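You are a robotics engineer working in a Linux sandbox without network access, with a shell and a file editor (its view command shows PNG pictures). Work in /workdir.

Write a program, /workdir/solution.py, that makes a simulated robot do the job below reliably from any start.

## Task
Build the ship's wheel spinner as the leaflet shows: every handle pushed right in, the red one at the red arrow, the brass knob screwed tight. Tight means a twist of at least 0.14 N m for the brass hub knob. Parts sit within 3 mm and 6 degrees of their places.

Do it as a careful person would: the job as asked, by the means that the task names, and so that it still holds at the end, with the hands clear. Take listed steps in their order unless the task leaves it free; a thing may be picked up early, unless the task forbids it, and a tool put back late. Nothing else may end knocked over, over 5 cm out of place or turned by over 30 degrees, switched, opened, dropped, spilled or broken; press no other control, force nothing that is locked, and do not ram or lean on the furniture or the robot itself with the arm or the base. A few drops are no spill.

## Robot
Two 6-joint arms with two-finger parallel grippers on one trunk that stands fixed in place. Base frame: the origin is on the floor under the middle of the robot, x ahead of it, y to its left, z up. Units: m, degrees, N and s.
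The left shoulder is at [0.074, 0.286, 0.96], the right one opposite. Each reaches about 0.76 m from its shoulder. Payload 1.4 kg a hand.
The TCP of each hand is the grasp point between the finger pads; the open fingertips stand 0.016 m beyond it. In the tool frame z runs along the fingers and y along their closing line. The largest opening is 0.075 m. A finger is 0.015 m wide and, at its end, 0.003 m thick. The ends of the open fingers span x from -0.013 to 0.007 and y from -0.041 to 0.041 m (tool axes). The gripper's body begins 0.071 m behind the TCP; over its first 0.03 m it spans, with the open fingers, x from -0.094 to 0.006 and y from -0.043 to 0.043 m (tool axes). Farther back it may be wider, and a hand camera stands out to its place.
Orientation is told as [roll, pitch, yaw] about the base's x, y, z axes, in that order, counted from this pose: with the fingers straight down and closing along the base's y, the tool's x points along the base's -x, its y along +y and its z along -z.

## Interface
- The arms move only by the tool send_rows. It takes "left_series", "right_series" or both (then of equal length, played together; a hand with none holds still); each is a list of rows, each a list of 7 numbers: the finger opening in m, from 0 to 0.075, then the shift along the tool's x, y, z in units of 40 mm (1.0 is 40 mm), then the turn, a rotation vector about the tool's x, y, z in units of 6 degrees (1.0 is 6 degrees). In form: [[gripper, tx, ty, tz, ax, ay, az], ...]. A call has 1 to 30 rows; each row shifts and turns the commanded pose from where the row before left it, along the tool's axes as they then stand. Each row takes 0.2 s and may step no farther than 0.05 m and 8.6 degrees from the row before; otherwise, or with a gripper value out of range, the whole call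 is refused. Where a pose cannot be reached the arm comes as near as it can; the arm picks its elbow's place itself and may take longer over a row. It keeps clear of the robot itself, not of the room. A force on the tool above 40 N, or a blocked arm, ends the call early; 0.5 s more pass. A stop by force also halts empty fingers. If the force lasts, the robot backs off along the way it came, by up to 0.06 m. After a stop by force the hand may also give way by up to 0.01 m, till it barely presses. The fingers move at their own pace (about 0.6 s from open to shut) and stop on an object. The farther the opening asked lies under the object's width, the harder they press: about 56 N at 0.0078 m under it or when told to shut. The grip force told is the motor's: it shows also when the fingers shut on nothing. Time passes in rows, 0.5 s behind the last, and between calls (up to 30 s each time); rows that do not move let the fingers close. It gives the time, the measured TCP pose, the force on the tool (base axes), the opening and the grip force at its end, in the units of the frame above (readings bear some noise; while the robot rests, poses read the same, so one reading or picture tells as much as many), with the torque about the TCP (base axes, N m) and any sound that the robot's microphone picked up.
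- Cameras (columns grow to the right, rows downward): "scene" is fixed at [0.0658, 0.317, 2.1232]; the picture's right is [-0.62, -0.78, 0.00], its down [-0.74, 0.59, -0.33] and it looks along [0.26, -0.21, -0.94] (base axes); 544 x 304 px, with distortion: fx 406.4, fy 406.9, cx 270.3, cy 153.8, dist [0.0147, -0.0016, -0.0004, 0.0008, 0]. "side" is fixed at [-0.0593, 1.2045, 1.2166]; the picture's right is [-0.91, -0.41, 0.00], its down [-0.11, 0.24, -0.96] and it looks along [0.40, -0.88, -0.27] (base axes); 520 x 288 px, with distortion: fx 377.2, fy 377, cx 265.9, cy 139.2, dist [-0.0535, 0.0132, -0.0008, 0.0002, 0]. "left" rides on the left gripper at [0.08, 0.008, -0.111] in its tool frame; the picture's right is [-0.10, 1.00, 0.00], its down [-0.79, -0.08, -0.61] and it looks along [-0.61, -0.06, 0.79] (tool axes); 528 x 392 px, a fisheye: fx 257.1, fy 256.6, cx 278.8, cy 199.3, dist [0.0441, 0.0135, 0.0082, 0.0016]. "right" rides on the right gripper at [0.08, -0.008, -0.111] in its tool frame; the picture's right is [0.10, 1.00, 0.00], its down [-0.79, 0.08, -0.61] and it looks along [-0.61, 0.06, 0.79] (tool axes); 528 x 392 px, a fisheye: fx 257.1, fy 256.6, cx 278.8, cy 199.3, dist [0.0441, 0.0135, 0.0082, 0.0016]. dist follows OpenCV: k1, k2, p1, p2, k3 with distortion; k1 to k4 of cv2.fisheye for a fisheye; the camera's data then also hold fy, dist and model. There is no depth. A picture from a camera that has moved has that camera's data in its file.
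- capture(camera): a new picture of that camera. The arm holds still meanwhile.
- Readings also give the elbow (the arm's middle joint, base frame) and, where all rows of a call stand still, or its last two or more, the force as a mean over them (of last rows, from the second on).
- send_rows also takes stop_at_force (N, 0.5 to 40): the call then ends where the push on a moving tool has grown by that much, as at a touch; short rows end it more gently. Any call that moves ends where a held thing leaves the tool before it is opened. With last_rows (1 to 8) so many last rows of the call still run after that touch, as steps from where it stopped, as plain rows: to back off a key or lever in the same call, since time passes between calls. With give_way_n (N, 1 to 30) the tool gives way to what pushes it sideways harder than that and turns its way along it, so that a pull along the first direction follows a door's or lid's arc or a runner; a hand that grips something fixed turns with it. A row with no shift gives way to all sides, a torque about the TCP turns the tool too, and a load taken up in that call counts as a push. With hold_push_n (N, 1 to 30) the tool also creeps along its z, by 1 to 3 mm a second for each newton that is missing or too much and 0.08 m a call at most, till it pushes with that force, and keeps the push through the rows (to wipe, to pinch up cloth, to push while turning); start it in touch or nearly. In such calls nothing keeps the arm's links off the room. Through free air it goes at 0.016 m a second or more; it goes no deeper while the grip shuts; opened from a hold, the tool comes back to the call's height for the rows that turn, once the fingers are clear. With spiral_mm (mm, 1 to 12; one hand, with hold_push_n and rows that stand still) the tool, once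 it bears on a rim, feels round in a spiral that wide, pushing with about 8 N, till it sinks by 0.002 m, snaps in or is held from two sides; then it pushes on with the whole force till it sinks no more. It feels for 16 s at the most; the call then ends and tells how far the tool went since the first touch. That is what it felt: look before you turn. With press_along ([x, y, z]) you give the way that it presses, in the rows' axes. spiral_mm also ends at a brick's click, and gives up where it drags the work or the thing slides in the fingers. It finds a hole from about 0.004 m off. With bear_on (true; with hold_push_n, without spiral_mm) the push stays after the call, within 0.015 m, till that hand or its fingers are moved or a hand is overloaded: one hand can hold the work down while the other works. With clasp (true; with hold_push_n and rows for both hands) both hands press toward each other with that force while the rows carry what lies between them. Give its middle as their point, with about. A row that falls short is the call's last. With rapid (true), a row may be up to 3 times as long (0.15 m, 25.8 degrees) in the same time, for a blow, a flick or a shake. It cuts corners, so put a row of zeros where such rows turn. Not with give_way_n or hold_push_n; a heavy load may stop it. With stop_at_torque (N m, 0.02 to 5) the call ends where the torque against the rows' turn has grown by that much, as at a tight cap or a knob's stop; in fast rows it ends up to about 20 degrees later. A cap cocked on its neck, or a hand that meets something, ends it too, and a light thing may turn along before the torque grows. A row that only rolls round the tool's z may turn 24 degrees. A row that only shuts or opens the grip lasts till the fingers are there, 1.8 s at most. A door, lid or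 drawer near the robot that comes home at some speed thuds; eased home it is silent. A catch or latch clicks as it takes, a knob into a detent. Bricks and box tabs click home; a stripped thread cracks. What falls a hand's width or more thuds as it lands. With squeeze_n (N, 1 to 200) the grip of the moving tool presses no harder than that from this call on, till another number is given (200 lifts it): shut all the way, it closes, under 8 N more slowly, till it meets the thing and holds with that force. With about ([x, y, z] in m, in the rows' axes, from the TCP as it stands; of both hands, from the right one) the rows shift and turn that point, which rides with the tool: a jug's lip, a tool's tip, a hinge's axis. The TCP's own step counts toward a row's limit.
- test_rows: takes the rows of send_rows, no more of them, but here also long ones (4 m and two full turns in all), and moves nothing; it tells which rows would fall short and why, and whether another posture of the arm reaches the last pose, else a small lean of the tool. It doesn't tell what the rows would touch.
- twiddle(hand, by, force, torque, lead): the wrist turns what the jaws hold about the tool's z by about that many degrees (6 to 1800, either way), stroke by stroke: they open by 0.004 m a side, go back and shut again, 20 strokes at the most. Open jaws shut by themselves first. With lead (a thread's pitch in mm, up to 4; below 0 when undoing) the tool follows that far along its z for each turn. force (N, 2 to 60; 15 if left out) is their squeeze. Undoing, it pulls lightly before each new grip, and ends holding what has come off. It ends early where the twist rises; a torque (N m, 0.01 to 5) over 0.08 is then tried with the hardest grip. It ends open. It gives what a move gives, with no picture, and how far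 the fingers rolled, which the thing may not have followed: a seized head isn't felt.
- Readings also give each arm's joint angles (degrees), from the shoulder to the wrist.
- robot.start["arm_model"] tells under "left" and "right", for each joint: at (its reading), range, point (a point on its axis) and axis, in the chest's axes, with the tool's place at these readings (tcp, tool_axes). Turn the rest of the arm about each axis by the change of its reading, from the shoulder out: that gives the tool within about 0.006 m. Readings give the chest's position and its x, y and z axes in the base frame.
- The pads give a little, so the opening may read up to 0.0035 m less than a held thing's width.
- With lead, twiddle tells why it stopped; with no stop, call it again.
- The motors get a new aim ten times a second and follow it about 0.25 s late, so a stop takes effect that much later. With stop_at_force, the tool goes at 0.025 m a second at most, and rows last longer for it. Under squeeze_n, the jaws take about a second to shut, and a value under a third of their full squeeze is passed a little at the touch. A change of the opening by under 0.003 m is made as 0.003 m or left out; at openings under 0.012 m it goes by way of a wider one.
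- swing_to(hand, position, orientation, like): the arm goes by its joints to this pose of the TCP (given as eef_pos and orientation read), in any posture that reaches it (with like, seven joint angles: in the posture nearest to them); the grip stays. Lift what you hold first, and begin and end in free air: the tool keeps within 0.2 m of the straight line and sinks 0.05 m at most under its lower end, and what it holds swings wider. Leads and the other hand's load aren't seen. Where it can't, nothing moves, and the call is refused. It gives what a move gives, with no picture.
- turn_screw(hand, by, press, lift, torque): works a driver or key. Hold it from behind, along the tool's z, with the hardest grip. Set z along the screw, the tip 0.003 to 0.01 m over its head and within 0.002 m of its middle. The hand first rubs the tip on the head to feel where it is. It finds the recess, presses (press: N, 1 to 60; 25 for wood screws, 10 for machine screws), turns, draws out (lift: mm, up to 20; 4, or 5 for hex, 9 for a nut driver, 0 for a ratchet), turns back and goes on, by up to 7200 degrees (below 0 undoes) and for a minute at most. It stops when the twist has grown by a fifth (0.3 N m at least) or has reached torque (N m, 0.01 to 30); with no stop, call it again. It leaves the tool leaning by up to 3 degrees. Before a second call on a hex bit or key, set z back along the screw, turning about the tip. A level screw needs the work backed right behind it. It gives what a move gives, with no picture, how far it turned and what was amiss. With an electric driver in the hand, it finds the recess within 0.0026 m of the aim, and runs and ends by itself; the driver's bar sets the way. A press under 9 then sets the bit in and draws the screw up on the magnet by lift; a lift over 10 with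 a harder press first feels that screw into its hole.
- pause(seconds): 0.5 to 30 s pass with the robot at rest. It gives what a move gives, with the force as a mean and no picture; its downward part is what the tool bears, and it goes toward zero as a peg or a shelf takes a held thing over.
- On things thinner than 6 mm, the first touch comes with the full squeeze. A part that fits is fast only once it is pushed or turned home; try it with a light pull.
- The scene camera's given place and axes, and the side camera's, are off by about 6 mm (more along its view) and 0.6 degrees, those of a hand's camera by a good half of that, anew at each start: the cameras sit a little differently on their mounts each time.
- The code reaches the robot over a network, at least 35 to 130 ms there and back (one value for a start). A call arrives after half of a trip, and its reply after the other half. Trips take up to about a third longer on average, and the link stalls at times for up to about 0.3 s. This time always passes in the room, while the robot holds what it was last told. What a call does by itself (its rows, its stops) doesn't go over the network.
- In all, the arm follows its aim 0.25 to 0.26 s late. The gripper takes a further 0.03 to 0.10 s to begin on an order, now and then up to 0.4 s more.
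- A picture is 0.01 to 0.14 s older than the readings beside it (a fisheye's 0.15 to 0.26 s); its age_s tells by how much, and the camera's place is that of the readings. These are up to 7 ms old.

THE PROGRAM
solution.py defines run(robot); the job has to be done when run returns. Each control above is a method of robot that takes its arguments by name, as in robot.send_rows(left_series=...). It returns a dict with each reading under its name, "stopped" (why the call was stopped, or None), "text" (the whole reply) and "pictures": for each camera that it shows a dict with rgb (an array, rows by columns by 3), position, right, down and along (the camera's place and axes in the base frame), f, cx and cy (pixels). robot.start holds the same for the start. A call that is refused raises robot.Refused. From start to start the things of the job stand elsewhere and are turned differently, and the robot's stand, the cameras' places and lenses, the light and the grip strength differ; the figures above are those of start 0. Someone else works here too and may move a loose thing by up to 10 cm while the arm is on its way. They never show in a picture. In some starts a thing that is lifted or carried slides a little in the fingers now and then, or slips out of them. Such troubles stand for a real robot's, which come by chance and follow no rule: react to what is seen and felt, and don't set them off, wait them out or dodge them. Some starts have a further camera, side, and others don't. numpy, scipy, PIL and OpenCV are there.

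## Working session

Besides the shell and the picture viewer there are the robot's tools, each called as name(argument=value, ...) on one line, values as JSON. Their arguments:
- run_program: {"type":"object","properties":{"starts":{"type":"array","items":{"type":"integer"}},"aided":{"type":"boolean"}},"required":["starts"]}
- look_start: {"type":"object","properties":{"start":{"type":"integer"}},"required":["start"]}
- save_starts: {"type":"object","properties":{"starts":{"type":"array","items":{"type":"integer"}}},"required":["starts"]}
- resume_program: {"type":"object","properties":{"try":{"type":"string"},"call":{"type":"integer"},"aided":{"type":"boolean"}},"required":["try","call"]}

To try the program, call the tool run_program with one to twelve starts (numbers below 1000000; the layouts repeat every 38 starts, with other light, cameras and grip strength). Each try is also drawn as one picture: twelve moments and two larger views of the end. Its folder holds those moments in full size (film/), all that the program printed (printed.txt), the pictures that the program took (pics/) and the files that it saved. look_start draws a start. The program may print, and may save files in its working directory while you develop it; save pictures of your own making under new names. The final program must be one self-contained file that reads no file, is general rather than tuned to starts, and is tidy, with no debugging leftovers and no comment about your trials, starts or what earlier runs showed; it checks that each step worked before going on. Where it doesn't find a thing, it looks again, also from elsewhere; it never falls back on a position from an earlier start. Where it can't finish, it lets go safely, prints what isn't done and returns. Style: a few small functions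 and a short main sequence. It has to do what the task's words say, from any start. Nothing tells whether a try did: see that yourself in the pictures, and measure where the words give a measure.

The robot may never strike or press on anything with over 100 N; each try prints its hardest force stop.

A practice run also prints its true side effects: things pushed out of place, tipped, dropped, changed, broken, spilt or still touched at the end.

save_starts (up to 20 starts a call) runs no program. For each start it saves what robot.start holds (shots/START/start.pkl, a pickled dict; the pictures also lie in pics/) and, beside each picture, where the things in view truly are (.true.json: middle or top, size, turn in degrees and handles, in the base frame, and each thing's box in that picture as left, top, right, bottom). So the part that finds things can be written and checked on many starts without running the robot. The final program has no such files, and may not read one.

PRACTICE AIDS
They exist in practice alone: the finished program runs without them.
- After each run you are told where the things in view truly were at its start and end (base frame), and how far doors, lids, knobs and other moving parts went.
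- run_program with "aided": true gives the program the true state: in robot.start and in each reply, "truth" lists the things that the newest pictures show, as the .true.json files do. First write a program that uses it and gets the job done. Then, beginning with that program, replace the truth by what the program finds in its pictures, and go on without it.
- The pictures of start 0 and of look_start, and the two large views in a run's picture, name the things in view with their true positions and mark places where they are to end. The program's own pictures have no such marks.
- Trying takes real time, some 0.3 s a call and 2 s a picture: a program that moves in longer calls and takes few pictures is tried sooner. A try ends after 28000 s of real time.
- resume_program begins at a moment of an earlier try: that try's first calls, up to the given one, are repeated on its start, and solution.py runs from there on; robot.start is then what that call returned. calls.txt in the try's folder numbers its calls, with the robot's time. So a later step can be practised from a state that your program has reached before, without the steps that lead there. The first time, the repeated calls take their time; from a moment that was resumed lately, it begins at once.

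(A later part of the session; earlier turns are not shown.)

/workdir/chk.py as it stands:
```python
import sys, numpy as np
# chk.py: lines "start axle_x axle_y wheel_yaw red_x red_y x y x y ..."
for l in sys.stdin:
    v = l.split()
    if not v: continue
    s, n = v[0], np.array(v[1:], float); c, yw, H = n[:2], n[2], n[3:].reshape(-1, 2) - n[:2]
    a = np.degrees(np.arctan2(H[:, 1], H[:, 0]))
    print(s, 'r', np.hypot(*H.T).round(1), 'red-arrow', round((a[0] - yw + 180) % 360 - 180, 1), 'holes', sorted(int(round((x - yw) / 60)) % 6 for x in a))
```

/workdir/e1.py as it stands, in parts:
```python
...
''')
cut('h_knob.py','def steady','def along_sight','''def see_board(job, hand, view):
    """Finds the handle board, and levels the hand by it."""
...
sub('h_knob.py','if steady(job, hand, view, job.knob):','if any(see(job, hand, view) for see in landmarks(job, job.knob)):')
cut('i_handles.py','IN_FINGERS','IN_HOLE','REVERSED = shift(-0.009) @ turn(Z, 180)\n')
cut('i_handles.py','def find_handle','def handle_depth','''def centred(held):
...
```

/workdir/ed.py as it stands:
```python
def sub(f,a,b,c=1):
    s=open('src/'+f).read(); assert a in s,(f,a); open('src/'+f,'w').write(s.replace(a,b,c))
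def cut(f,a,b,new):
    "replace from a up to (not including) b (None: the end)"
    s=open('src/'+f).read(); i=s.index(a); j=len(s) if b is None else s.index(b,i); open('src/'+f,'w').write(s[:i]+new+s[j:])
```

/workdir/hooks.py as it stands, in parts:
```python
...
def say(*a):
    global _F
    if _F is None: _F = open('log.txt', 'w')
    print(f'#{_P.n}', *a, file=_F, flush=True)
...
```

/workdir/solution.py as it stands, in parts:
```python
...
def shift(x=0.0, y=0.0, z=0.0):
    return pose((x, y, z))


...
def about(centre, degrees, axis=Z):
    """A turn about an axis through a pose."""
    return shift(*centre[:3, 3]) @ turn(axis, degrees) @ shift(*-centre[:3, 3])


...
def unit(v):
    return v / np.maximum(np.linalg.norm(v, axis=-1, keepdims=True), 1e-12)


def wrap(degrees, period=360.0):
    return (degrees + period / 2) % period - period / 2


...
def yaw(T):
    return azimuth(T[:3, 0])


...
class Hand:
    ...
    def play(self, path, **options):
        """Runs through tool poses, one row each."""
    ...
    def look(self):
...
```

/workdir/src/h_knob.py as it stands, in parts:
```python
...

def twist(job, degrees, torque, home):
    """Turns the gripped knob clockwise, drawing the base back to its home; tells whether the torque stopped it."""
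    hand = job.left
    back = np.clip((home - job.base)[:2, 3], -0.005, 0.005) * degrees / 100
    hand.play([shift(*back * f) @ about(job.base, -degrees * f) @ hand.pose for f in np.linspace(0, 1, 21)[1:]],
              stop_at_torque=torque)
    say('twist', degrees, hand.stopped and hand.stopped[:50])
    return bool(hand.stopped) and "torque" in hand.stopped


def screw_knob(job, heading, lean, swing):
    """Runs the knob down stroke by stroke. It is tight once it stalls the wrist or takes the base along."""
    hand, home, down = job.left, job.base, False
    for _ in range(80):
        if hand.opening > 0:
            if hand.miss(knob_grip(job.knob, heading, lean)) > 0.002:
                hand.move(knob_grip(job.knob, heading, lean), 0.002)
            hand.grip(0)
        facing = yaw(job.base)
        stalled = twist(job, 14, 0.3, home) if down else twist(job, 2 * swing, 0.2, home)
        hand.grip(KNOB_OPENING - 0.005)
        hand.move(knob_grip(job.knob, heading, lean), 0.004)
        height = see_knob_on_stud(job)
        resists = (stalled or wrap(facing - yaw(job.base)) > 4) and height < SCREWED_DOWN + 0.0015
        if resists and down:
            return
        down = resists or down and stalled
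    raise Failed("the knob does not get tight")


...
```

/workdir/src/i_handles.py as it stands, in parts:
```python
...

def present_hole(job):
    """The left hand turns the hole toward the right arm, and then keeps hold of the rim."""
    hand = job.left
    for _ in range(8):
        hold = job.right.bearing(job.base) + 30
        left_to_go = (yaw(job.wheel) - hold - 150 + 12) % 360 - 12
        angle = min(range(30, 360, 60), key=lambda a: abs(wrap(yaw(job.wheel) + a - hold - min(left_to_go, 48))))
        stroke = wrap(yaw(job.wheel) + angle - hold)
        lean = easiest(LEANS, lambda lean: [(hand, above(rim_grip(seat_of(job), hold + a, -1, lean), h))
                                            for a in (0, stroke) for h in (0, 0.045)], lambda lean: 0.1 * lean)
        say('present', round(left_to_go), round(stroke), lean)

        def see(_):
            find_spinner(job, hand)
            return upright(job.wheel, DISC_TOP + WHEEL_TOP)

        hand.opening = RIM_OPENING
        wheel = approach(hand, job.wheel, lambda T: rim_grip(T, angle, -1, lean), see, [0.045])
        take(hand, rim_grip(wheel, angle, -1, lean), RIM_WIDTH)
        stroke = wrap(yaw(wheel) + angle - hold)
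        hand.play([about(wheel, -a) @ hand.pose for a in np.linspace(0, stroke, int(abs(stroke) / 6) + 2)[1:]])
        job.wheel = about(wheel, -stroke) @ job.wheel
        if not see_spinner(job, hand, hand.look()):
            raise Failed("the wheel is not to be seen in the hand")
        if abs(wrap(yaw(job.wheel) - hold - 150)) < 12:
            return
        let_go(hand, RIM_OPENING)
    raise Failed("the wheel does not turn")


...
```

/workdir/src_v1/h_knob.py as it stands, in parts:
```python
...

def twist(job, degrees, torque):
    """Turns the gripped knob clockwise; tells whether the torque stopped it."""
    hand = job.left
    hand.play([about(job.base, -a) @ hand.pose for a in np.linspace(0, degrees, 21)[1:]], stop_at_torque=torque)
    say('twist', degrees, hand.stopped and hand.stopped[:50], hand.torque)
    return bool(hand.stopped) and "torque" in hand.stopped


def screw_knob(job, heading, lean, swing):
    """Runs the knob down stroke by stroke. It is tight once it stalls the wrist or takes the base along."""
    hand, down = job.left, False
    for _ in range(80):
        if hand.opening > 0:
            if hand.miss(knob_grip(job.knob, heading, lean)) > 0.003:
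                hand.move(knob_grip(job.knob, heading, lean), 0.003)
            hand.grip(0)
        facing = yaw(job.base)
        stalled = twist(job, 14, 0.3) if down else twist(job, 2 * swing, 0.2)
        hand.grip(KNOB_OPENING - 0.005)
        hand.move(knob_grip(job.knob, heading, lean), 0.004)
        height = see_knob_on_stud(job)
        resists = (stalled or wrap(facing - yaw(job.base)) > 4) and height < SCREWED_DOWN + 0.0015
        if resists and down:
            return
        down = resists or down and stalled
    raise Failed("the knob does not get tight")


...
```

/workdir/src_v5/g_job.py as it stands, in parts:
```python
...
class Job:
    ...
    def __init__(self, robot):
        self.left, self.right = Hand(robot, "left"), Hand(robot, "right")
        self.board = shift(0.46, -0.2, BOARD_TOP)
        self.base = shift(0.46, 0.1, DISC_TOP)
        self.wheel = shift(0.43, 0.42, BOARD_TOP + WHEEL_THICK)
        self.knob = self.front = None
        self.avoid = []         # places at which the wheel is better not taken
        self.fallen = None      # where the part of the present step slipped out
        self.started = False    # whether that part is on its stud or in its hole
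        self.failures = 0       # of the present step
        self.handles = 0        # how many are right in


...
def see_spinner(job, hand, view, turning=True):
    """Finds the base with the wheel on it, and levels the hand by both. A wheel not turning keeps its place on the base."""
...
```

run_program(starts=[190,191,192,194,195,199,201,202,203,206,207,208])

```text
start 190: the program ran to its end; ended at 952 s after 616 calls; force stops 0; side effects: none; picture: runs/037_start190/film.png
truly, at the start (base frame, m): numbered spinner base middle [0.515, 0.097, 0.797], turned -84.0 degrees; ship wheel middle [0.475, 0.397, 0.78], turned -86.0 degrees; wheel handle middle [0.432, -0.152, 0.788], turned 172.0 degrees; wheel handle middle [0.432, -0.277, 0.788], turned 172.0 degrees; wheel handle middle [0.49, -0.152, 0.788], turned 172.0 degrees; red wheel handle middle [0.49, -0.277, 0.788], turned 172.0 degrees; wheel handle middle [0.548, -0.152, 0.788], turned 172.0 degrees; wheel handle middle [0.548, -0.277, 0.788], turned 172.0 degrees; brass hub knob middle [0.625, -0.181, 0.781], turned -116.0 degrees; handle board middle [0.512, -0.215, 0.773], turned -90.0 degrees
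truly, at the end (base frame, m): numbered spinner base middle [0.519, 0.101, 0.797], turned -84.0 degrees; ship wheel middle [0.52, 0.101, 0.811], turned -83.0 degrees; wheel handle middle [0.601, 0.162, 0.81], turned -66.0 degrees; wheel handle middle [0.427, 0.141, 0.81], turned 54.0 degrees; wheel handle middle [0.613, 0.061, 0.81], turned -125.0 degrees; red wheel handle middle [0.532, 0.001, 0.81], turned 175.0 degrees; wheel handle middle [0.508, 0.201, 0.81], turned -6.0 degrees; wheel handle middle [0.438, 0.041, 0.81], turned 114.0 degrees; brass hub knob middle [0.519, 0.101, 0.836], turned -23.0 degrees; handle board middle [0.512, -0.215, 0.773], turned -90.0 degrees; wheel board middle [0.499, 0.446, 0.771], turned -89.0 degrees; side plate middle [0.48, -0.64, 0.77], turned -90.0 degrees; striped menu card middle [0.727, -0.354, 0.799], turned -121.0 degrees

start 191: the program ran to its end; ended at 998 s after 721 calls; force stops 0; side effects: none; picture: runs/037_start191/film.png
truly, at the start (base frame, m): numbered spinner base middle [0.43, 0.209, 0.797], turned -91.0 degrees; ship wheel middle [0.389, 0.553, 0.78], turned 153.0 degrees; wheel handle middle [0.382, -0.052, 0.788], turned 172.0 degrees; wheel handle middle [0.382, -0.177, 0.788], turned 172.0 degrees; wheel handle middle [0.44, -0.052, 0.788], turned 172.0 degrees; red wheel handle middle [0.44, -0.177, 0.788], turned 172.0 degrees; wheel handle middle [0.498, -0.052, 0.788], turned 172.0 degrees; wheel handle middle [0.498, -0.177, 0.788], turned 172.0 degrees; brass hub knob middle [0.576, -0.082, 0.781], turned -64.0 degrees; side plate middle [0.43, -0.54, 0.77], turned -90.0 degrees; handle board middle [0.462, -0.115, 0.773], turned -90.0 degrees; spinner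 leaflet middle [0.72, 0.18, 0.893], turned -90.0 degrees
truly, at the end (base frame, m): numbered spinner base middle [0.447, 0.225, 0.797], turned -101.0 degrees; ship wheel middle [0.447, 0.225, 0.811], turned -69.0 degrees; wheel handle middle [0.511, 0.305, 0.81], turned -51.0 degrees; wheel handle middle [0.347, 0.241, 0.81], turned 70.0 degrees; wheel handle middle [0.547, 0.209, 0.81], turned 93.0 degrees; red wheel handle middle [0.484, 0.13, 0.81], turned -170.0 degrees; wheel handle middle [0.411, 0.321, 0.81], turned 7.0 degrees; wheel handle middle [0.384, 0.147, 0.81], turned 116.0 degrees; brass hub knob middle [0.447, 0.225, 0.836], turned 30.0 degrees; handle board middle [0.462, -0.115, 0.773], turned -90.0 degrees; side plate middle [0.43, -0.54, 0.77], turned -90.0 degrees; wheel board middle [0.445, 0.538, 0.771], turned -88.0 degrees; striped menu card middle [0.677, -0.254, 0.799], turned -121.0 degrees; wrapped lifebuoy biscuit middle [0.694, -0.387, 0.831], turned -119.0 degrees; wrapped lifebuoy biscuit middle [0.695, -0.386, 0.813], turned -122.0 degrees; wrapped sailboat biscuit middle [0.695, -0.387, 0.795], turned -123.0 degrees

start 192: the program ran to its end; ended at 1031 s after 742 calls; force stops 0; side effects: none; picture: runs/037_start192/film.png
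truly, at the start (base frame, m): numbered spinner base middle [0.474, 0.085, 0.797], turned -113.0 degrees; ship wheel middle [0.468, 0.477, 0.78], turned -25.0 degrees; wheel handle middle [0.433, -0.186, 0.788], turned 171.0 degrees; wheel handle middle [0.431, -0.311, 0.788], turned 171.0 degrees; wheel handle middle [0.491, -0.187, 0.788], turned 171.0 degrees; red wheel handle middle [0.489, -0.312, 0.788], turned 171.0 degrees; wheel handle middle [0.549, -0.188, 0.788], turned 171.0 degrees; wheel handle middle [0.547, -0.313, 0.788], turned 171.0 degrees; brass hub knob middle [0.6, -0.222, 0.781], turned -91.0 degrees; side plate middle [0.48, -0.64, 0.77], turned -90.0 degrees; handle board middle [0.512, -0.251, 0.773], turned -91.0 degrees
truly, at the end (base frame, m): numbered spinner base middle [0.494, 0.115, 0.797], turned -119.0 degrees; ship wheel middle [0.495, 0.115, 0.811], turned -83.0 degrees; wheel handle middle [0.576, 0.175, 0.81], turned 137.0 degrees; wheel handle middle [0.401, 0.154, 0.81], turned 53.0 degrees; wheel handle middle [0.588, 0.075, 0.81], turned -126.0 degrees; red wheel handle middle [0.507, 0.014, 0.81], turned 174.0 degrees; wheel handle middle [0.482, 0.215, 0.81], turned -4.0 degrees; wheel handle middle [0.414, 0.054, 0.81], turned 115.0 degrees; brass hub knob middle [0.494, 0.115, 0.836], turned -2.0 degrees; handle board middle [0.511, -0.251, 0.773], turned -91.0 degrees; wheel board middle [0.495, 0.427, 0.771], turned -91.0 degrees; side plate middle [0.48, -0.64, 0.77], turned -90.0 degrees; striped menu card middle [0.727, -0.354, 0.799], turned -121.0 degrees
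Trying again, because a handle is not right in.

start 194: the program ran to its end; ended at 980 s after 659 calls; force stops 0; side effects: none; picture: runs/037_start194/film.png
truly, at the start (base frame, m): numbered spinner base middle [0.44, 0.158, 0.797], turned 17.0 degrees; ship wheel middle [0.422, 0.471, 0.78], turned 130.0 degrees; wheel handle middle [0.382, -0.102, 0.788], turned 172.0 degrees; wheel handle middle [0.382, -0.227, 0.788], turned 172.0 degrees; wheel handle middle [0.44, -0.102, 0.788], turned 172.0 degrees; red wheel handle middle [0.44, -0.227, 0.788], turned 172.0 degrees; wheel handle middle [0.498, -0.102, 0.788], turned 172.0 degrees; wheel handle middle [0.498, -0.227, 0.788], turned 172.0 degrees; brass hub knob middle [0.575, -0.12, 0.781], turned -45.0 degrees; handle board middle [0.462, -0.165, 0.773], turned -90.0 degrees
truly, at the end (base frame, m): numbered spinner base middle [0.445, 0.176, 0.797], turned 10.0 degrees; ship wheel middle [0.444, 0.177, 0.811], turned -68.0 degrees; wheel handle middle [0.507, 0.256, 0.81], turned -51.0 degrees; wheel handle middle [0.344, 0.192, 0.81], turned 68.0 degrees; wheel handle middle [0.545, 0.162, 0.81], turned -109.0 degrees; red wheel handle middle [0.483, 0.082, 0.81], turned -170.0 degrees; wheel handle middle [0.407, 0.271, 0.81], turned 9.0 degrees; wheel handle middle [0.381, 0.097, 0.81], turned 137.0 degrees; brass hub knob middle [0.445, 0.176, 0.836], turned 48.0 degrees; handle board middle [0.462, -0.165, 0.773], turned -90.0 degrees; wheel board middle [0.458, 0.453, 0.771], turned -90.0 degrees; side plate middle [0.43, -0.59, 0.77], turned -90.0 degrees; striped menu card middle [0.677, -0.304, 0.799], turned -121.0 degrees; wrapped lifebuoy biscuit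 middle [0.694, -0.437, 0.831], turned -119.0 degrees; wrapped lifebuoy biscuit middle [0.695, -0.436, 0.813], turned -122.0 degrees; wrapped sailboat biscuit middle [0.695, -0.437, 0.795], turned -123.0 degrees
Trying again, because the base is not to be seen under the handle.

start 195: the program ran to its end; ended at 964 s after 657 calls; force stops 0; side effects: none; picture: runs/037_start195/film.png
truly, at the start (base frame, m): numbered spinner base middle [0.463, 0.124, 0.797], turned -85.0 degrees; ship wheel middle [0.453, 0.481, 0.78], turned 60.0 degrees; wheel handle middle [0.384, -0.105, 0.788], turned 173.0 degrees; wheel handle middle [0.386, -0.23, 0.788], turned 173.0 degrees; wheel handle middle [0.442, -0.104, 0.788], turned 173.0 degrees; red wheel handle middle [0.444, -0.229, 0.788], turned 173.0 degrees; wheel handle middle [0.5, -0.103, 0.788], turned 173.0 degrees; wheel handle middle [0.502, -0.228, 0.788], turned 173.0 degrees; brass hub knob middle [0.572, -0.132, 0.781], turned -174.0 degrees; handle board middle [0.465, -0.167, 0.773], turned -89.0 degrees
truly, at the end (base frame, m): numbered spinner base middle [0.48, 0.142, 0.797], turned -91.0 degrees; ship wheel middle [0.48, 0.142, 0.811], turned -72.0 degrees; wheel handle middle [0.548, 0.217, 0.81], turned 149.0 degrees; wheel handle middle [0.381, 0.162, 0.81], turned 66.0 degrees; wheel handle middle [0.579, 0.121, 0.81], turned -114.0 degrees; red wheel handle middle [0.512, 0.046, 0.81], turned -172.0 degrees; wheel handle middle [0.447, 0.238, 0.81], turned 8.0 degrees; wheel handle middle [0.412, 0.066, 0.81], turned 125.0 degrees; brass hub knob middle [0.48, 0.142, 0.836], turned -82.0 degrees; handle board middle [0.465, -0.167, 0.773], turned -89.0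 degrees; wheel board middle [0.453, 0.481, 0.771], turned -90.0 degrees; side plate middle [0.43, -0.59, 0.77], turned -90.0 degrees; striped menu card middle [0.677, -0.304, 0.799], turned -121.0 degrees; wrapped lifebuoy biscuit middle [0.694, -0.437, 0.831], turned -119.0 degrees; wrapped lifebuoy biscuit middle [0.695, -0.436, 0.813], turned -122.0 degrees; wrapped sailboat biscuit middle [0.695, -0.437, 0.795], turned -123.0 degrees

start 199: the program ran to its end; ended at 981 s after 663 calls; force stops 0; side effects: none; picture: runs/037_start199/film.png
truly, at the start (base frame, m): numbered spinner base middle [0.456, 0.154, 0.797], turned 9.0 degrees; ship wheel middle [0.392, 0.525, 0.78], turned -95.0 degrees; wheel handle middle [0.376, -0.084, 0.788], turned 176.0 degrees; wheel handle middle [0.384, -0.208, 0.788], turned 176.0 degrees; wheel handle middle [0.434, -0.08, 0.788], turned 176.0 degrees; red wheel handle middle [0.442, -0.205, 0.788], turned 176.0 degrees; wheel handle middle [0.492, -0.076, 0.788], turned 176.0 degrees; wheel handle middle [0.5, -0.201, 0.788], turned 176.0 degrees; brass hub knob middle [0.546, -0.106, 0.781], turned -86.0 degrees; handle board middle [0.46, -0.142, 0.773], turned -86.0 degrees; spinner leaflet middle [0.72, 0.13, 0.893], turned -90.0 degrees; wheel board middle [0.447, 0.45, 0.771], turned -90.0 degrees
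truly, at the end (base frame, m): numbered spinner base middle [0.467, 0.165, 0.797], turned 0.0 degrees; ship wheel middle [0.467, 0.166, 0.811], turned -70.0 degrees; wheel handle middle [0.532, 0.243, 0.81], turned -53.0 degrees; wheel handle middle [0.367, 0.183, 0.81], turned 68.0 degrees; wheel handle middle [0.567, 0.149, 0.81], turned -110.0 degrees; red wheel handle middle [0.502, 0.071, 0.81], turned -171.0 degrees; wheel handle middle [0.432, 0.26, 0.81], turned 10.0 degrees; wheel handle middle [0.402, 0.088, 0.81], turned 123.0 degrees; brass hub knob middle [0.467, 0.165, 0.836], turned 8.0 degrees; wheel board middle [0.447, 0.45, 0.771], turned -90.0 degrees; handle board middle [0.458, -0.142, 0.773], turned -87.0 degrees; side plate middle [0.43, -0.59, 0.77], turned -90.0 degrees; striped menu card middle [0.677, -0.304, 0.799], turned -121.0 degrees; wrapped lifebuoy biscuit middle [0.694, -0.437, 0.831], turned -119.0 degrees; wrapped lifebuoy biscuit middle [0.695, -0.436, 0.813], turned -122.0 degrees; wrapped sailboat biscuit middle [0.695, -0.437, 0.795], turned -123.0 degrees

start 201: the program ran to its end; ended at 900 s after 626 calls; force stops 0; side effects: none; picture: runs/037_start201/film.png
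truly, at the start (base frame, m): numbered spinner base middle [0.468, 0.177, 0.797], turned -92.0 degrees; ship wheel middle [0.408, 0.424, 0.78], turned 89.0 degrees; wheel handle middle [0.384, -0.046, 0.788], turned 171.0 degrees; wheel handle middle [0.381, -0.171, 0.788], turned 171.0 degrees; wheel handle middle [0.442, -0.047, 0.788], turned 171.0 degrees; red wheel handle middle [0.439, -0.172, 0.788], turned 171.0 degrees; wheel handle middle [0.5, -0.049, 0.788], turned 171.0 degrees; wheel handle middle [0.497, -0.174, 0.788], turned 171.0 degrees; brass hub knob middle [0.573, -0.065, 0.781], turned -58.0 degrees; handle board middle [0.463, -0.111, 0.773], turned -91.0 degrees; spinner leaflet middle [0.72, 0.18, 0.893], turned -90.0 degrees; striped menu card middle [0.677, -0.254, 0.799], turned -121.0 degrees
truly, at the end (base frame, m): numbered spinner base middle [0.473, 0.181, 0.797], turned -96.0 degrees; ship wheel middle [0.473, 0.181, 0.811], turned -72.0 degrees; wheel handle middle [0.54, 0.256, 0.81], turned -52.0 degrees; wheel handle middle [0.374, 0.202, 0.81], turned 68.0 degrees; wheel handle middle [0.572, 0.159, 0.81], turned -115.0 degrees; red wheel handle middle [0.504, 0.084, 0.81], turned -174.0 degrees; wheel handle middle [0.443, 0.278, 0.81], turned -152.0 degrees; wheel handle middle [0.405, 0.106, 0.81], turned 127.0 degrees; brass hub knob middle [0.473, 0.181, 0.836], turned 28.0 degrees; handle board middle [0.462, -0.111, 0.773], turned -91.0 degrees; wheel board middle [0.454, 0.522, 0.771], turned -91.0 degrees; side plate middle [0.43, -0.54, 0.77], turned -90.0 degrees; striped menu card middle [0.677, -0.254, 0.799], turned -121.0 degrees; wrapped lifebuoy biscuit middle [0.694, -0.387, 0.831], turned -119.0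 degrees; wrapped lifebuoy biscuit middle [0.695, -0.386, 0.813], turned -122.0 degrees; wrapped sailboat biscuit middle [0.695, -0.387, 0.795], turned -123.0 degrees

start 202: the program ran to its end; ended at 972 s after 683 calls; force stops 0; side effects: none; picture: runs/037_start202/film.png
truly, at the start (base frame, m): numbered spinner base middle [0.42, 0.055, 0.797], turned 109.0 degrees; ship wheel middle [0.393, 0.468, 0.78], turned -153.0 degrees; wheel handle middle [0.373, -0.202, 0.788], turned 174.0 degrees; wheel handle middle [0.376, -0.327, 0.788], turned 174.0 degrees; wheel handle middle [0.431, -0.2, 0.788], turned 174.0 degrees; red wheel handle middle [0.434, -0.325, 0.788], turned 174.0 degrees; wheel handle middle [0.488, -0.198, 0.788], turned 174.0 degrees; wheel handle middle [0.492, -0.323, 0.788], turned 174.0 degrees; brass hub knob middle [0.541, -0.23, 0.781], turned -88.0 degrees; handle board middle [0.454, -0.263, 0.773], turned -88.0 degrees; striped menu card middle [0.677, -0.354, 0.799], turned -121.0 degrees
truly, at the end (base frame, m): numbered spinner base middle [0.426, 0.071, 0.797], turned 103.0 degrees; ship wheel middle [0.426, 0.071, 0.811], turned -73.0 degrees; wheel handle middle [0.496, 0.145, 0.81], turned 148.0 degrees; wheel handle middle [0.328, 0.096, 0.81], turned -90.0 degrees; wheel handle middle [0.524, 0.047, 0.81], turned 87.0 degrees; red wheel handle middle [0.454, -0.026, 0.81], turned 28.0 degrees; wheel handle middle [0.396, 0.168, 0.81], turned 6.0 degrees; wheel handle middle [0.357, -0.002, 0.81], turned 112.0 degrees; brass hub knob middle [0.426, 0.071, 0.836], turned 4.0 degrees; handle board middle [0.454, -0.263, 0.773], turned -88.0 degrees; wheel board middle [0.447,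 0.46, 0.771], turned -89.0 degrees; striped menu card middle [0.677, -0.354, 0.799], turned -121.0 degrees; side plate middle [0.43, -0.64, 0.77], turned -90.0 degrees; striped menu card middle [0.694, 0.456, 0.802], turned -55.0 degrees; wrapped lifebuoy biscuit middle [0.694, -0.487, 0.831], turned -119.0 degrees; wrapped lifebuoy biscuit middle [0.695, -0.486, 0.813], turned -122.0 degrees

start 203: the program ran to its end; ended at 975 s after 652 calls; force stops 0; side effects: none; picture: runs/037_start203/film.png
truly, at the start (base frame, m): numbered spinner base middle [0.514, 0.115, 0.797], turned -80.0 degrees; ship wheel middle [0.441, 0.46, 0.78], turned -115.0 degrees; wheel handle middle [0.414, -0.155, 0.788], turned 177.0 degrees; wheel handle middle [0.424, -0.279, 0.788], turned 177.0 degrees; wheel handle middle [0.472, -0.15, 0.788], turned 177.0 degrees; red wheel handle middle [0.482, -0.275, 0.788], turned 177.0 degrees; wheel handle middle [0.529, -0.146, 0.788], turned 177.0 degrees; wheel handle middle [0.539, -0.27, 0.788], turned 177.0 degrees; brass hub knob middle [0.584, -0.175, 0.781], turned -85.0 degrees; side plate middle [0.48, -0.59, 0.77], turned -90.0 degrees; handle board middle [0.499, -0.211, 0.773], turned -85.0 degrees
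truly, at the end (base frame, m): numbered spinner base middle [0.516, 0.119, 0.797], turned -81.0 degrees; ship wheel middle [0.516, 0.119, 0.811], turned -78.0 degrees; wheel handle middle [0.592, 0.186, 0.81], turned 150.0 degrees; wheel handle middle [0.42, 0.149, 0.81], turned 62.0 degrees; wheel handle middle [0.613, 0.088, 0.81], turned -119.0 degrees; red wheel handle middle [0.536, 0.019, 0.81], turned 22.0 degrees; wheel handle middle [0.495, 0.218, 0.81], turned 2.0 degrees; wheel handle middle [0.442, 0.051, 0.81], turned 121.0 degrees; brass hub knob middle [0.516, 0.119, 0.836], turned 15.0 degrees; handle board middle [0.498, -0.211, 0.773], turned -86.0 degrees; wheel board middle [0.491, 0.452, 0.771], turned -89.0 degrees; side plate middle [0.48, -0.59, 0.77], turned -90.0 degrees; striped menu card middle [0.727, -0.304, 0.799], turned -121.0 degrees

start 206: the program ran to its end; ended at 996 s after 658 calls; force stops 0; side effects: none; picture: runs/037_start206/film.png
truly, at the start (base frame, m): numbered spinner base middle [0.446, 0.123, 0.797], turned -173.0 degrees; ship wheel middle [0.419, 0.48, 0.78], turned -22.0 degrees; wheel handle middle [0.378, -0.106, 0.788], turned 173.0 degrees; wheel handle middle [0.38, -0.231, 0.788], turned 173.0 degrees; wheel handle middle [0.436, -0.105, 0.788], turned 173.0 degrees; red wheel handle middle [0.438, -0.23, 0.788], turned 173.0 degrees; wheel handle middle [0.494, -0.105, 0.788], turned 173.0 degrees; wheel handle middle [0.496, -0.23, 0.788], turned 173.0 degrees; brass hub knob middle [0.54, -0.119, 0.781], turned 76.0 degrees; side plate middle [0.43, -0.59, 0.77], turned -90.0 degrees; handle board middle [0.459, -0.168, 0.773], turned -89.0 degrees
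truly, at the end (base frame, m): numbered spinner base middle [0.468, 0.157, 0.797], turned -179.0 degrees; ship wheel middle [0.468, 0.157, 0.811], turned -73.0 degrees; wheel handle middle [0.537, 0.231, 0.81], turned 148.0 degrees; wheel handle middle [0.369, 0.179, 0.81], turned 66.0 degrees; wheel handle middle [0.567, 0.135, 0.81], turned -115.0 degrees; red wheel handle middle [0.499, 0.06, 0.81], turned -173.0 degrees; wheel handle middle [0.437, 0.253, 0.81], turned 6.0 degrees; wheel handle middle [0.399, 0.083, 0.81], turned 117.0 degrees; brass hub knob middle [0.468, 0.157, 0.836], turned 173.0 degrees; handle board middle [0.458, -0.168, 0.773], turned -89.0 degrees; wheel board middle [0.444, 0.447, 0.771], turned -93.0 degrees; side plate middle [0.43, -0.59, 0.77], turned -90.0 degrees; striped menu card middle [0.677, -0.304, 0.799], turned -121.0 degrees; wrapped lifebuoy biscuit middle [0.694, -0.437, 0.831], turned -119.0 degrees; wrapped lifebuoy biscuit middle [0.695, -0.436, 0.813], turned -122.0 degrees; wrapped sailboat biscuit middle [0.695, -0.437, 0.795], turned -123.0 degrees
Trying again, because a handle is not right in.
Trying again, because a handle is not right in.

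start 207: the program ran to its end; ended at 889 s after 597 calls; force stops 0; side effects: none; picture: runs/037_start207/film.png
truly, at the start (base frame, m): numbered spinner base middle [0.421, 0.109, 0.797], turned -101.0 degrees; ship wheel middle [0.368, 0.418, 0.78], turned 19.0 degrees; wheel handle middle [0.327, -0.16, 0.788], turned 172.0 degrees; wheel handle middle [0.326, -0.285, 0.788], turned 171.0 degrees; wheel handle middle [0.385, -0.161, 0.788], turned 172.0 degrees; red wheel handle middle [0.384, -0.286, 0.788], turned 171.0 degrees; wheel handle middle [0.443, -0.161, 0.788], turned 172.0 degrees; wheel handle middle [0.442, -0.286, 0.788], turned 171.0 degrees; brass hub knob middle [0.519, -0.187, 0.781], turned 149.0 degrees; handle board middle [0.407, -0.224, 0.773], turned -91.0 degrees; striped menu card middle [0.627, -0.354, 0.799], turned -121.0 degrees; spinner leaflet middle [0.67, 0.08, 0.893], turned -90.0 degrees; wrapped lifebuoy biscuit middle [0.644, -0.487, 0.831], turned -119.0 degrees
truly, at the end (base frame, m): numbered spinner base middle [0.432, 0.129, 0.797], turned -109.0 degrees; ship wheel middle [0.432, 0.129, 0.811], turned -67.0 degrees; wheel handle middle [0.492, 0.211, 0.81], turned 158.0 degrees; wheel handle middle [0.332, 0.141, 0.81], turned 72.0 degrees; wheel handle middle [0.533, 0.118, 0.81], turned 98.0 degrees; red wheel handle middle [0.473, 0.036, 0.81], turned 38.0 degrees; wheel handle middle [0.393, 0.222, 0.81], turned -146.0 degrees; wheel handle middle [0.372, 0.048, 0.81], turned 117.0 degrees; brass hub knob middle [0.432, 0.129, 0.836], turned -109.0 degrees; handle board middle [0.407, -0.224, 0.773], turned -91.0 degrees; wheel board middle [0.396, 0.443, 0.771], turned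 -90.0 degrees; striped menu card middle [0.627, -0.354, 0.799], turned -121.0 degrees; striped menu card middle [0.644, 0.456, 0.802], turned -55.0 degrees; side plate middle [0.38, -0.64, 0.77], turned -90.0 degrees; wrapped lifebuoy biscuit middle [0.644, -0.487, 0.831], turned -119.0 degrees; wrapped lifebuoy biscuit middle [0.645, -0.486, 0.813], turned -122.0 degrees

start 208: the program ran to its end; ended at 945 s after 636 calls; force stops 0; side effects: none; picture: runs/037_start208/film.png
truly, at the start (base frame, m): numbered spinner base middle [0.492, 0.181, 0.797], turned -88.0 degrees; ship wheel middle [0.39, 0.545, 0.78], turned 113.0 degrees; wheel handle middle [0.381, -0.077, 0.788], turned 167.0 degrees; wheel handle middle [0.371, -0.202, 0.788], turned 167.0 degrees; wheel handle middle [0.439, -0.082, 0.788], turned 167.0 degrees; red wheel handle middle [0.429, -0.207, 0.788], turned 167.0 degrees; wheel handle middle [0.497, -0.087, 0.788], turned 167.0 degrees; wheel handle middle [0.487, -0.211, 0.788], turned 167.0 degrees; brass hub knob middle [0.571, -0.111, 0.781], turned -152.0 degrees; side plate middle [0.43, -0.54, 0.77], turned -90.0 degrees; handle board middle [0.456, -0.147, 0.773], turned -95.0 degrees; wheel board middle [0.449, 0.474, 0.771], turned -94.0 degrees; spinner leaflet middle [0.72, 0.18, 0.893], turned -90.0 degrees
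truly, at the end (base frame, m): numbered spinner base middle [0.501, 0.203, 0.797], turned -100.0 degrees; ship wheel middle [0.501, 0.203, 0.811], turned -68.0 degrees; wheel handle middle [0.564, 0.282, 0.81], turned 153.0 degrees; wheel handle middle [0.401, 0.216, 0.81], turned 66.0 degrees; wheel handle middle [0.601, 0.19, 0.81], turned -109.0 degrees; red wheel handle middle [0.539, 0.109, 0.81], turned -169.0 degrees; wheel handle middle [0.464, 0.297, 0.81], turned -148.0 degrees; wheel handle middle [0.439, 0.123, 0.81], turned 102.0 degrees; brass hub knob middle [0.501, 0.203, 0.836], turned -59.0 degrees; handle board middle [0.456, -0.147, 0.773], turned -95.0 degrees; wheel board middle [0.449, 0.474, 0.771], turned -94.0 degrees; side plate middle [0.43, -0.54, 0.77], turned -90.0 degrees; striped menu card middle [0.677, -0.254, 0.799], turned -121.0 degrees; wrapped lifebuoy biscuit middle [0.694, -0.387, 0.831], turned -119.0 degrees; wrapped lifebuoy biscuit middle [0.695, -0.386, 0.813], turned -122.0 degrees; wrapped sailboat biscuit middle [0.695, -0.387, 0.795], turned -123.0 degrees
```

```bash
cd /workdir && python3 chk.py <<'E'
190 520 101 -83 532 1 601 162 427 141 613 61 508 201 438 41
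191 447 225 -69 484 130 511 305 347 241 547 209 411 321 384 147
192 495 115 -83 507 14 576 175 401 154 588 75 482 215 414 54
194 444 177 -68 483 82 507 256 344 192 545 162 407 271 381 97
195 480 142 -72 512 46 548 217 381 162 579 121 447 238 412 66
199 467 166 -70 502 71 532 243 367 183 567 149 432 260 402 88
201 473 181 -72 504 84 540 256 374 202 572 159 443 278 405 106
202 426 71 -73 454 -26 496 145 328 96 524 47 396 168 357 -2
203 516 119 -78 536 19 592 186 420 149 613 88 495 218 442 51
206 468 157 -73 499 60 537 231 369 179 567 135 437 253 399 83
207 432 129 -67 473 36 492 211 332 141 533 118 393 222 372 48
208 501 203 -68 539 109 564 282 401 216 601 190 464 297 439 123
E
python3 - <<'E'
import pickle,glob,numpy as np
for d in sorted(glob.glob('runs/035_*')):
    J=pickle.load(open(d+'/log.pkl','rb'))['jobs']; ks=sorted(J)[1:]
    b0=J[ks[0]]['base']; y0=np.degrees(np.arctan2(b0[1,0],b0[0,0]))
    print(d[9:].ljust(9),' '.join('%3.0f,%3.0f/%3.0f |'%(*(J[k]['base']-b0)[:2,3]*1e3,(np.degrees(np.arctan2(J[k]['base'][1,0],J[k]['base'][0,0]))-y0+45)%90-45) for k in ks[1:]))
E
```

```text
190 r [100.7 101.4 101.2 101.2 100.7 101.6] red-arrow -0.2 holes [0, 1, 2, 3, 4, 5]
191 r [102.  102.4 101.3 101.3 102.5 100.3] red-arrow 0.3 holes [0, 1, 2, 3, 4, 5]
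192 r [101.7 100.8 101.8 101.2 100.8 101.4] red-arrow -0.2 holes [0, 1, 2, 3, 4, 5]
194 r [102.7 101.  101.1 102.1 101.  101.8] red-arrow 0.3 holes [0, 1, 2, 3, 4, 5]
195 r [101.2 101.2 101.  101.2 101.5 102. ] red-arrow 0.4 holes [0, 1, 2, 3, 4, 5]
199 r [101.2 100.8 101.4 101.4 100.3 101.5] red-arrow 0.2 holes [0, 1, 2, 3, 4, 5]
201 r [101.8 100.6 101.2 101.4 101.5 101.2] red-arrow -0.3 holes [0, 1, 2, 3, 4, 5]
202 r [101.  101.9 101.1 100.9 101.5 100.4] red-arrow -0.9 holes [0, 1, 2, 3, 4, 5]
203 r [102.  101.3 100.6 101.8 101.2 100.5] red-arrow -0.7 holes [0, 1, 2, 3, 4, 5]
206 r [101.8 101.2 101.4 101.4 100.9 101.2] red-arrow 0.7 holes [0, 1, 2, 3, 4, 5]
207 r [101.6 101.6 100.7 101.6 100.8 100.8] red-arrow 0.8 holes [0, 1, 2, 3, 4, 5]
208 r [101.4 101.  100.8 100.8 101.  101.2] red-arrow 0.0 holes [0, 1, 2, 3, 4, 5]
start124   -5,  8/ -0 |   1, 18/ -6 |   2, 14/ -6 |   2, 14/ -6 |   3, 15/ -6 |   5, 16/ -6 |   0,  8/ -7 |   1,  9/ -7 |
start47    -2,  1/  0 |   2,  8/ -4 |   2,  4/ -4 |   2,  7/ -4 |   3, 10/ -4 |   3, 10/ -4 |   4, 11/ -4 |  -2,  8/ -4 |
start62     0, -2/ -0 |  -1, 14/ -8 |  -1, 13/ -8 |   0, 16/ -8 |   2, 18/ -8 |   3, 22/ -8 |   3, 22/ -8 |   5, 24/ -9 |
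start65    -2, -2/ -0 |   3, -5/ -1 |   4, -3/ -1 |   4, -4/ -1 |   5, -3/ -1 |   7,  1/ -1 |   8,  1/ -1 |   8,  1/ -1 |
start66     0, -1/  0 |   3,  2/ -6 |   3,  1/ -6 |   6,  6/ -6 |   7,  7/ -6 |   8,  9/ -6 |  11, 12/ -6 |  12, 15/ -6 |
start67     5, -2/ -0 |   7, 21/-13 |  10, 21/-13 |   7, 25/-14 |   9, 25/-14 |  10, 28/-14 |  11, 31/-14 |  11, 31/-14 |
start68    -1, -2/ -0 |   4,  7/ -5 |   3,  4/ -6 |   8,  7/ -5 |   9,  8/ -5 |  11, 12/ -5 |  11, 12/ -5 |  13, 14/ -5 |
start69     1, -2/ -0 |  -1,  5/-18 |   0,  3/-19 |  -0,  3/-19 |   1,  4/-19 |   1,  5/-19 |  -3,  0/-19 |  -3,  0/-19 |
start70     5, -7/ -0 |   8,  4/ -5 |   7,  2/ -6 |   7,  3/ -5 |   8,  5/ -5 |   9,  7/ -5 |  10,  8/ -5 |  12, 12/ -5 |
start74     1, -4/ -0 |   5,  4/ -4 |   6, -0/ -5 |   6,  2/ -5 |   8,  7/ -5 |   9,  7/ -5 |  10,  8/ -5 |  10,  8/ -5 |
start75    -0,  3/  0 |   6,  1/ -8 |   6,  1/ -9 |   5,  2/ -8 |   6,  3/ -8 |   6,  4/ -8 |   8,  6/ -8 |   8,  6/ -8 |
start98     3, -4/  0 |   8,  8/ -9 |   9,  7/ -9 |  11, 12/ -9 |  10, 10/ -9 |  13, 14/ -9 |  15, 16/ -9 |  17, 19/ -9 |
```

```bash
cd /workdir && cp solution.py solution_037.py && rm -rf src_v5 && cp -r src src_v5 && cat > /tmp/e.py <<'E'
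from ed import *
sub('g_job.py','''        self.knob = self.front = None
''','''        self.knob = self.front = None
        self.home = None        # where the base stood before the hands worked on it
''')
sub('h_knob.py','def twist(job, degrees, torque, home):','def twist(job, degrees, torque):')
sub('h_knob.py','np.clip((home - job.base)','np.clip((job.home - job.base)')
sub('h_knob.py','hand, home, down = job.left, job.base, False','hand, down, job.home = job.left, False, job.base')
sub('h_knob.py','twist(job, 14, 0.3, home) if down else twist(job, 2 * swing, 0.2, home)','twist(job, 14, 0.3) if down else twist(job, 2 * swing, 0.2)')
sub('i_handles.py','''def present_hole(job):
''','''def turn_wheel(job, axle, degrees):
    """Turns the gripped wheel clockwise, drawing the base back where it has been pushed away from its home."""
    drift = (axle - job.home)[:2, 3]
    back = -unit(drift) * np.clip(np.linalg.norm(drift) - 0.01, 0, 0.01)
    say('drift', (drift * 1e3).round(1))
    path = [shift(*back * f) @ about(axle, -degrees * f) for f in np.linspace(0, 1, int(abs(degrees) / 6) + 2)[1:]]
    job.left.play([T @ job.left.pose for T in path])
    job.wheel = path[-1] @ job.wheel


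def present_hole(job):
''')
cut('i_handles.py','''        stroke = wrap(yaw(wheel) + angle - hold)
        hand.play(''','''        if not see_spinner(job, hand, hand.look()):''','''        turn_wheel(job, wheel, wrap(yaw(wheel) + angle - hold))
''')
E
PYTHONPATH=. python3 /tmp/e.py && diff -r src_v5 src; ./build.sh
```

```text
diff -r src_v5/g_job.py src/g_job.py
17a18
>         self.home = None        # where the base stood before the hands worked on it
diff -r src_v5/h_knob.py src/h_knob.py
191c191
< def twist(job, degrees, torque, home):
---
> def twist(job, degrees, torque):
194c194
<     back = np.clip((home - job.base)[:2, 3], -0.005, 0.005) * degrees / 100
---
>     back = np.clip((job.home - job.base)[:2, 3], -0.005, 0.005) * degrees / 100
203c203
<     hand, home, down = job.left, job.base, False
---
>     hand, down, job.home = job.left, False, job.base
210c210
<         stalled = twist(job, 14, 0.3, home) if down else twist(job, 2 * swing, 0.2, home)
---
>         stalled = twist(job, 14, 0.3) if down else twist(job, 2 * swing, 0.2)
diff -r src_v5/i_handles.py src/i_handles.py
33a34,43
> def turn_wheel(job, axle, degrees):
>     """Turns the gripped wheel clockwise, drawing the base back where it has been pushed away from its home."""
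>     drift = (axle - job.home)[:2, 3]
>     back = -unit(drift) * np.clip(np.linalg.norm(drift) - 0.01, 0, 0.01)
>     say('drift', (drift * 1e3).round(1))
>     path = [shift(*back * f) @ about(axle, -degrees * f) for f in np.linspace(0, 1, int(abs(degrees) / 6) + 2)[1:]]
>     job.left.play([T @ job.left.pose for T in path])
>     job.wheel = path[-1] @ job.wheel
> 
> 
53,55c63
<         stroke = wrap(yaw(wheel) + angle - hold)
<         hand.play([about(wheel, -a) @ hand.pose for a in np.linspace(0, stroke, int(abs(stroke) / 6) + 2)[1:]])
<         job.wheel = about(wheel, -stroke) @ job.wheel
---
>         turn_wheel(job, wheel, wrap(yaw(wheel) + angle - hold))
1611 solution.py
```

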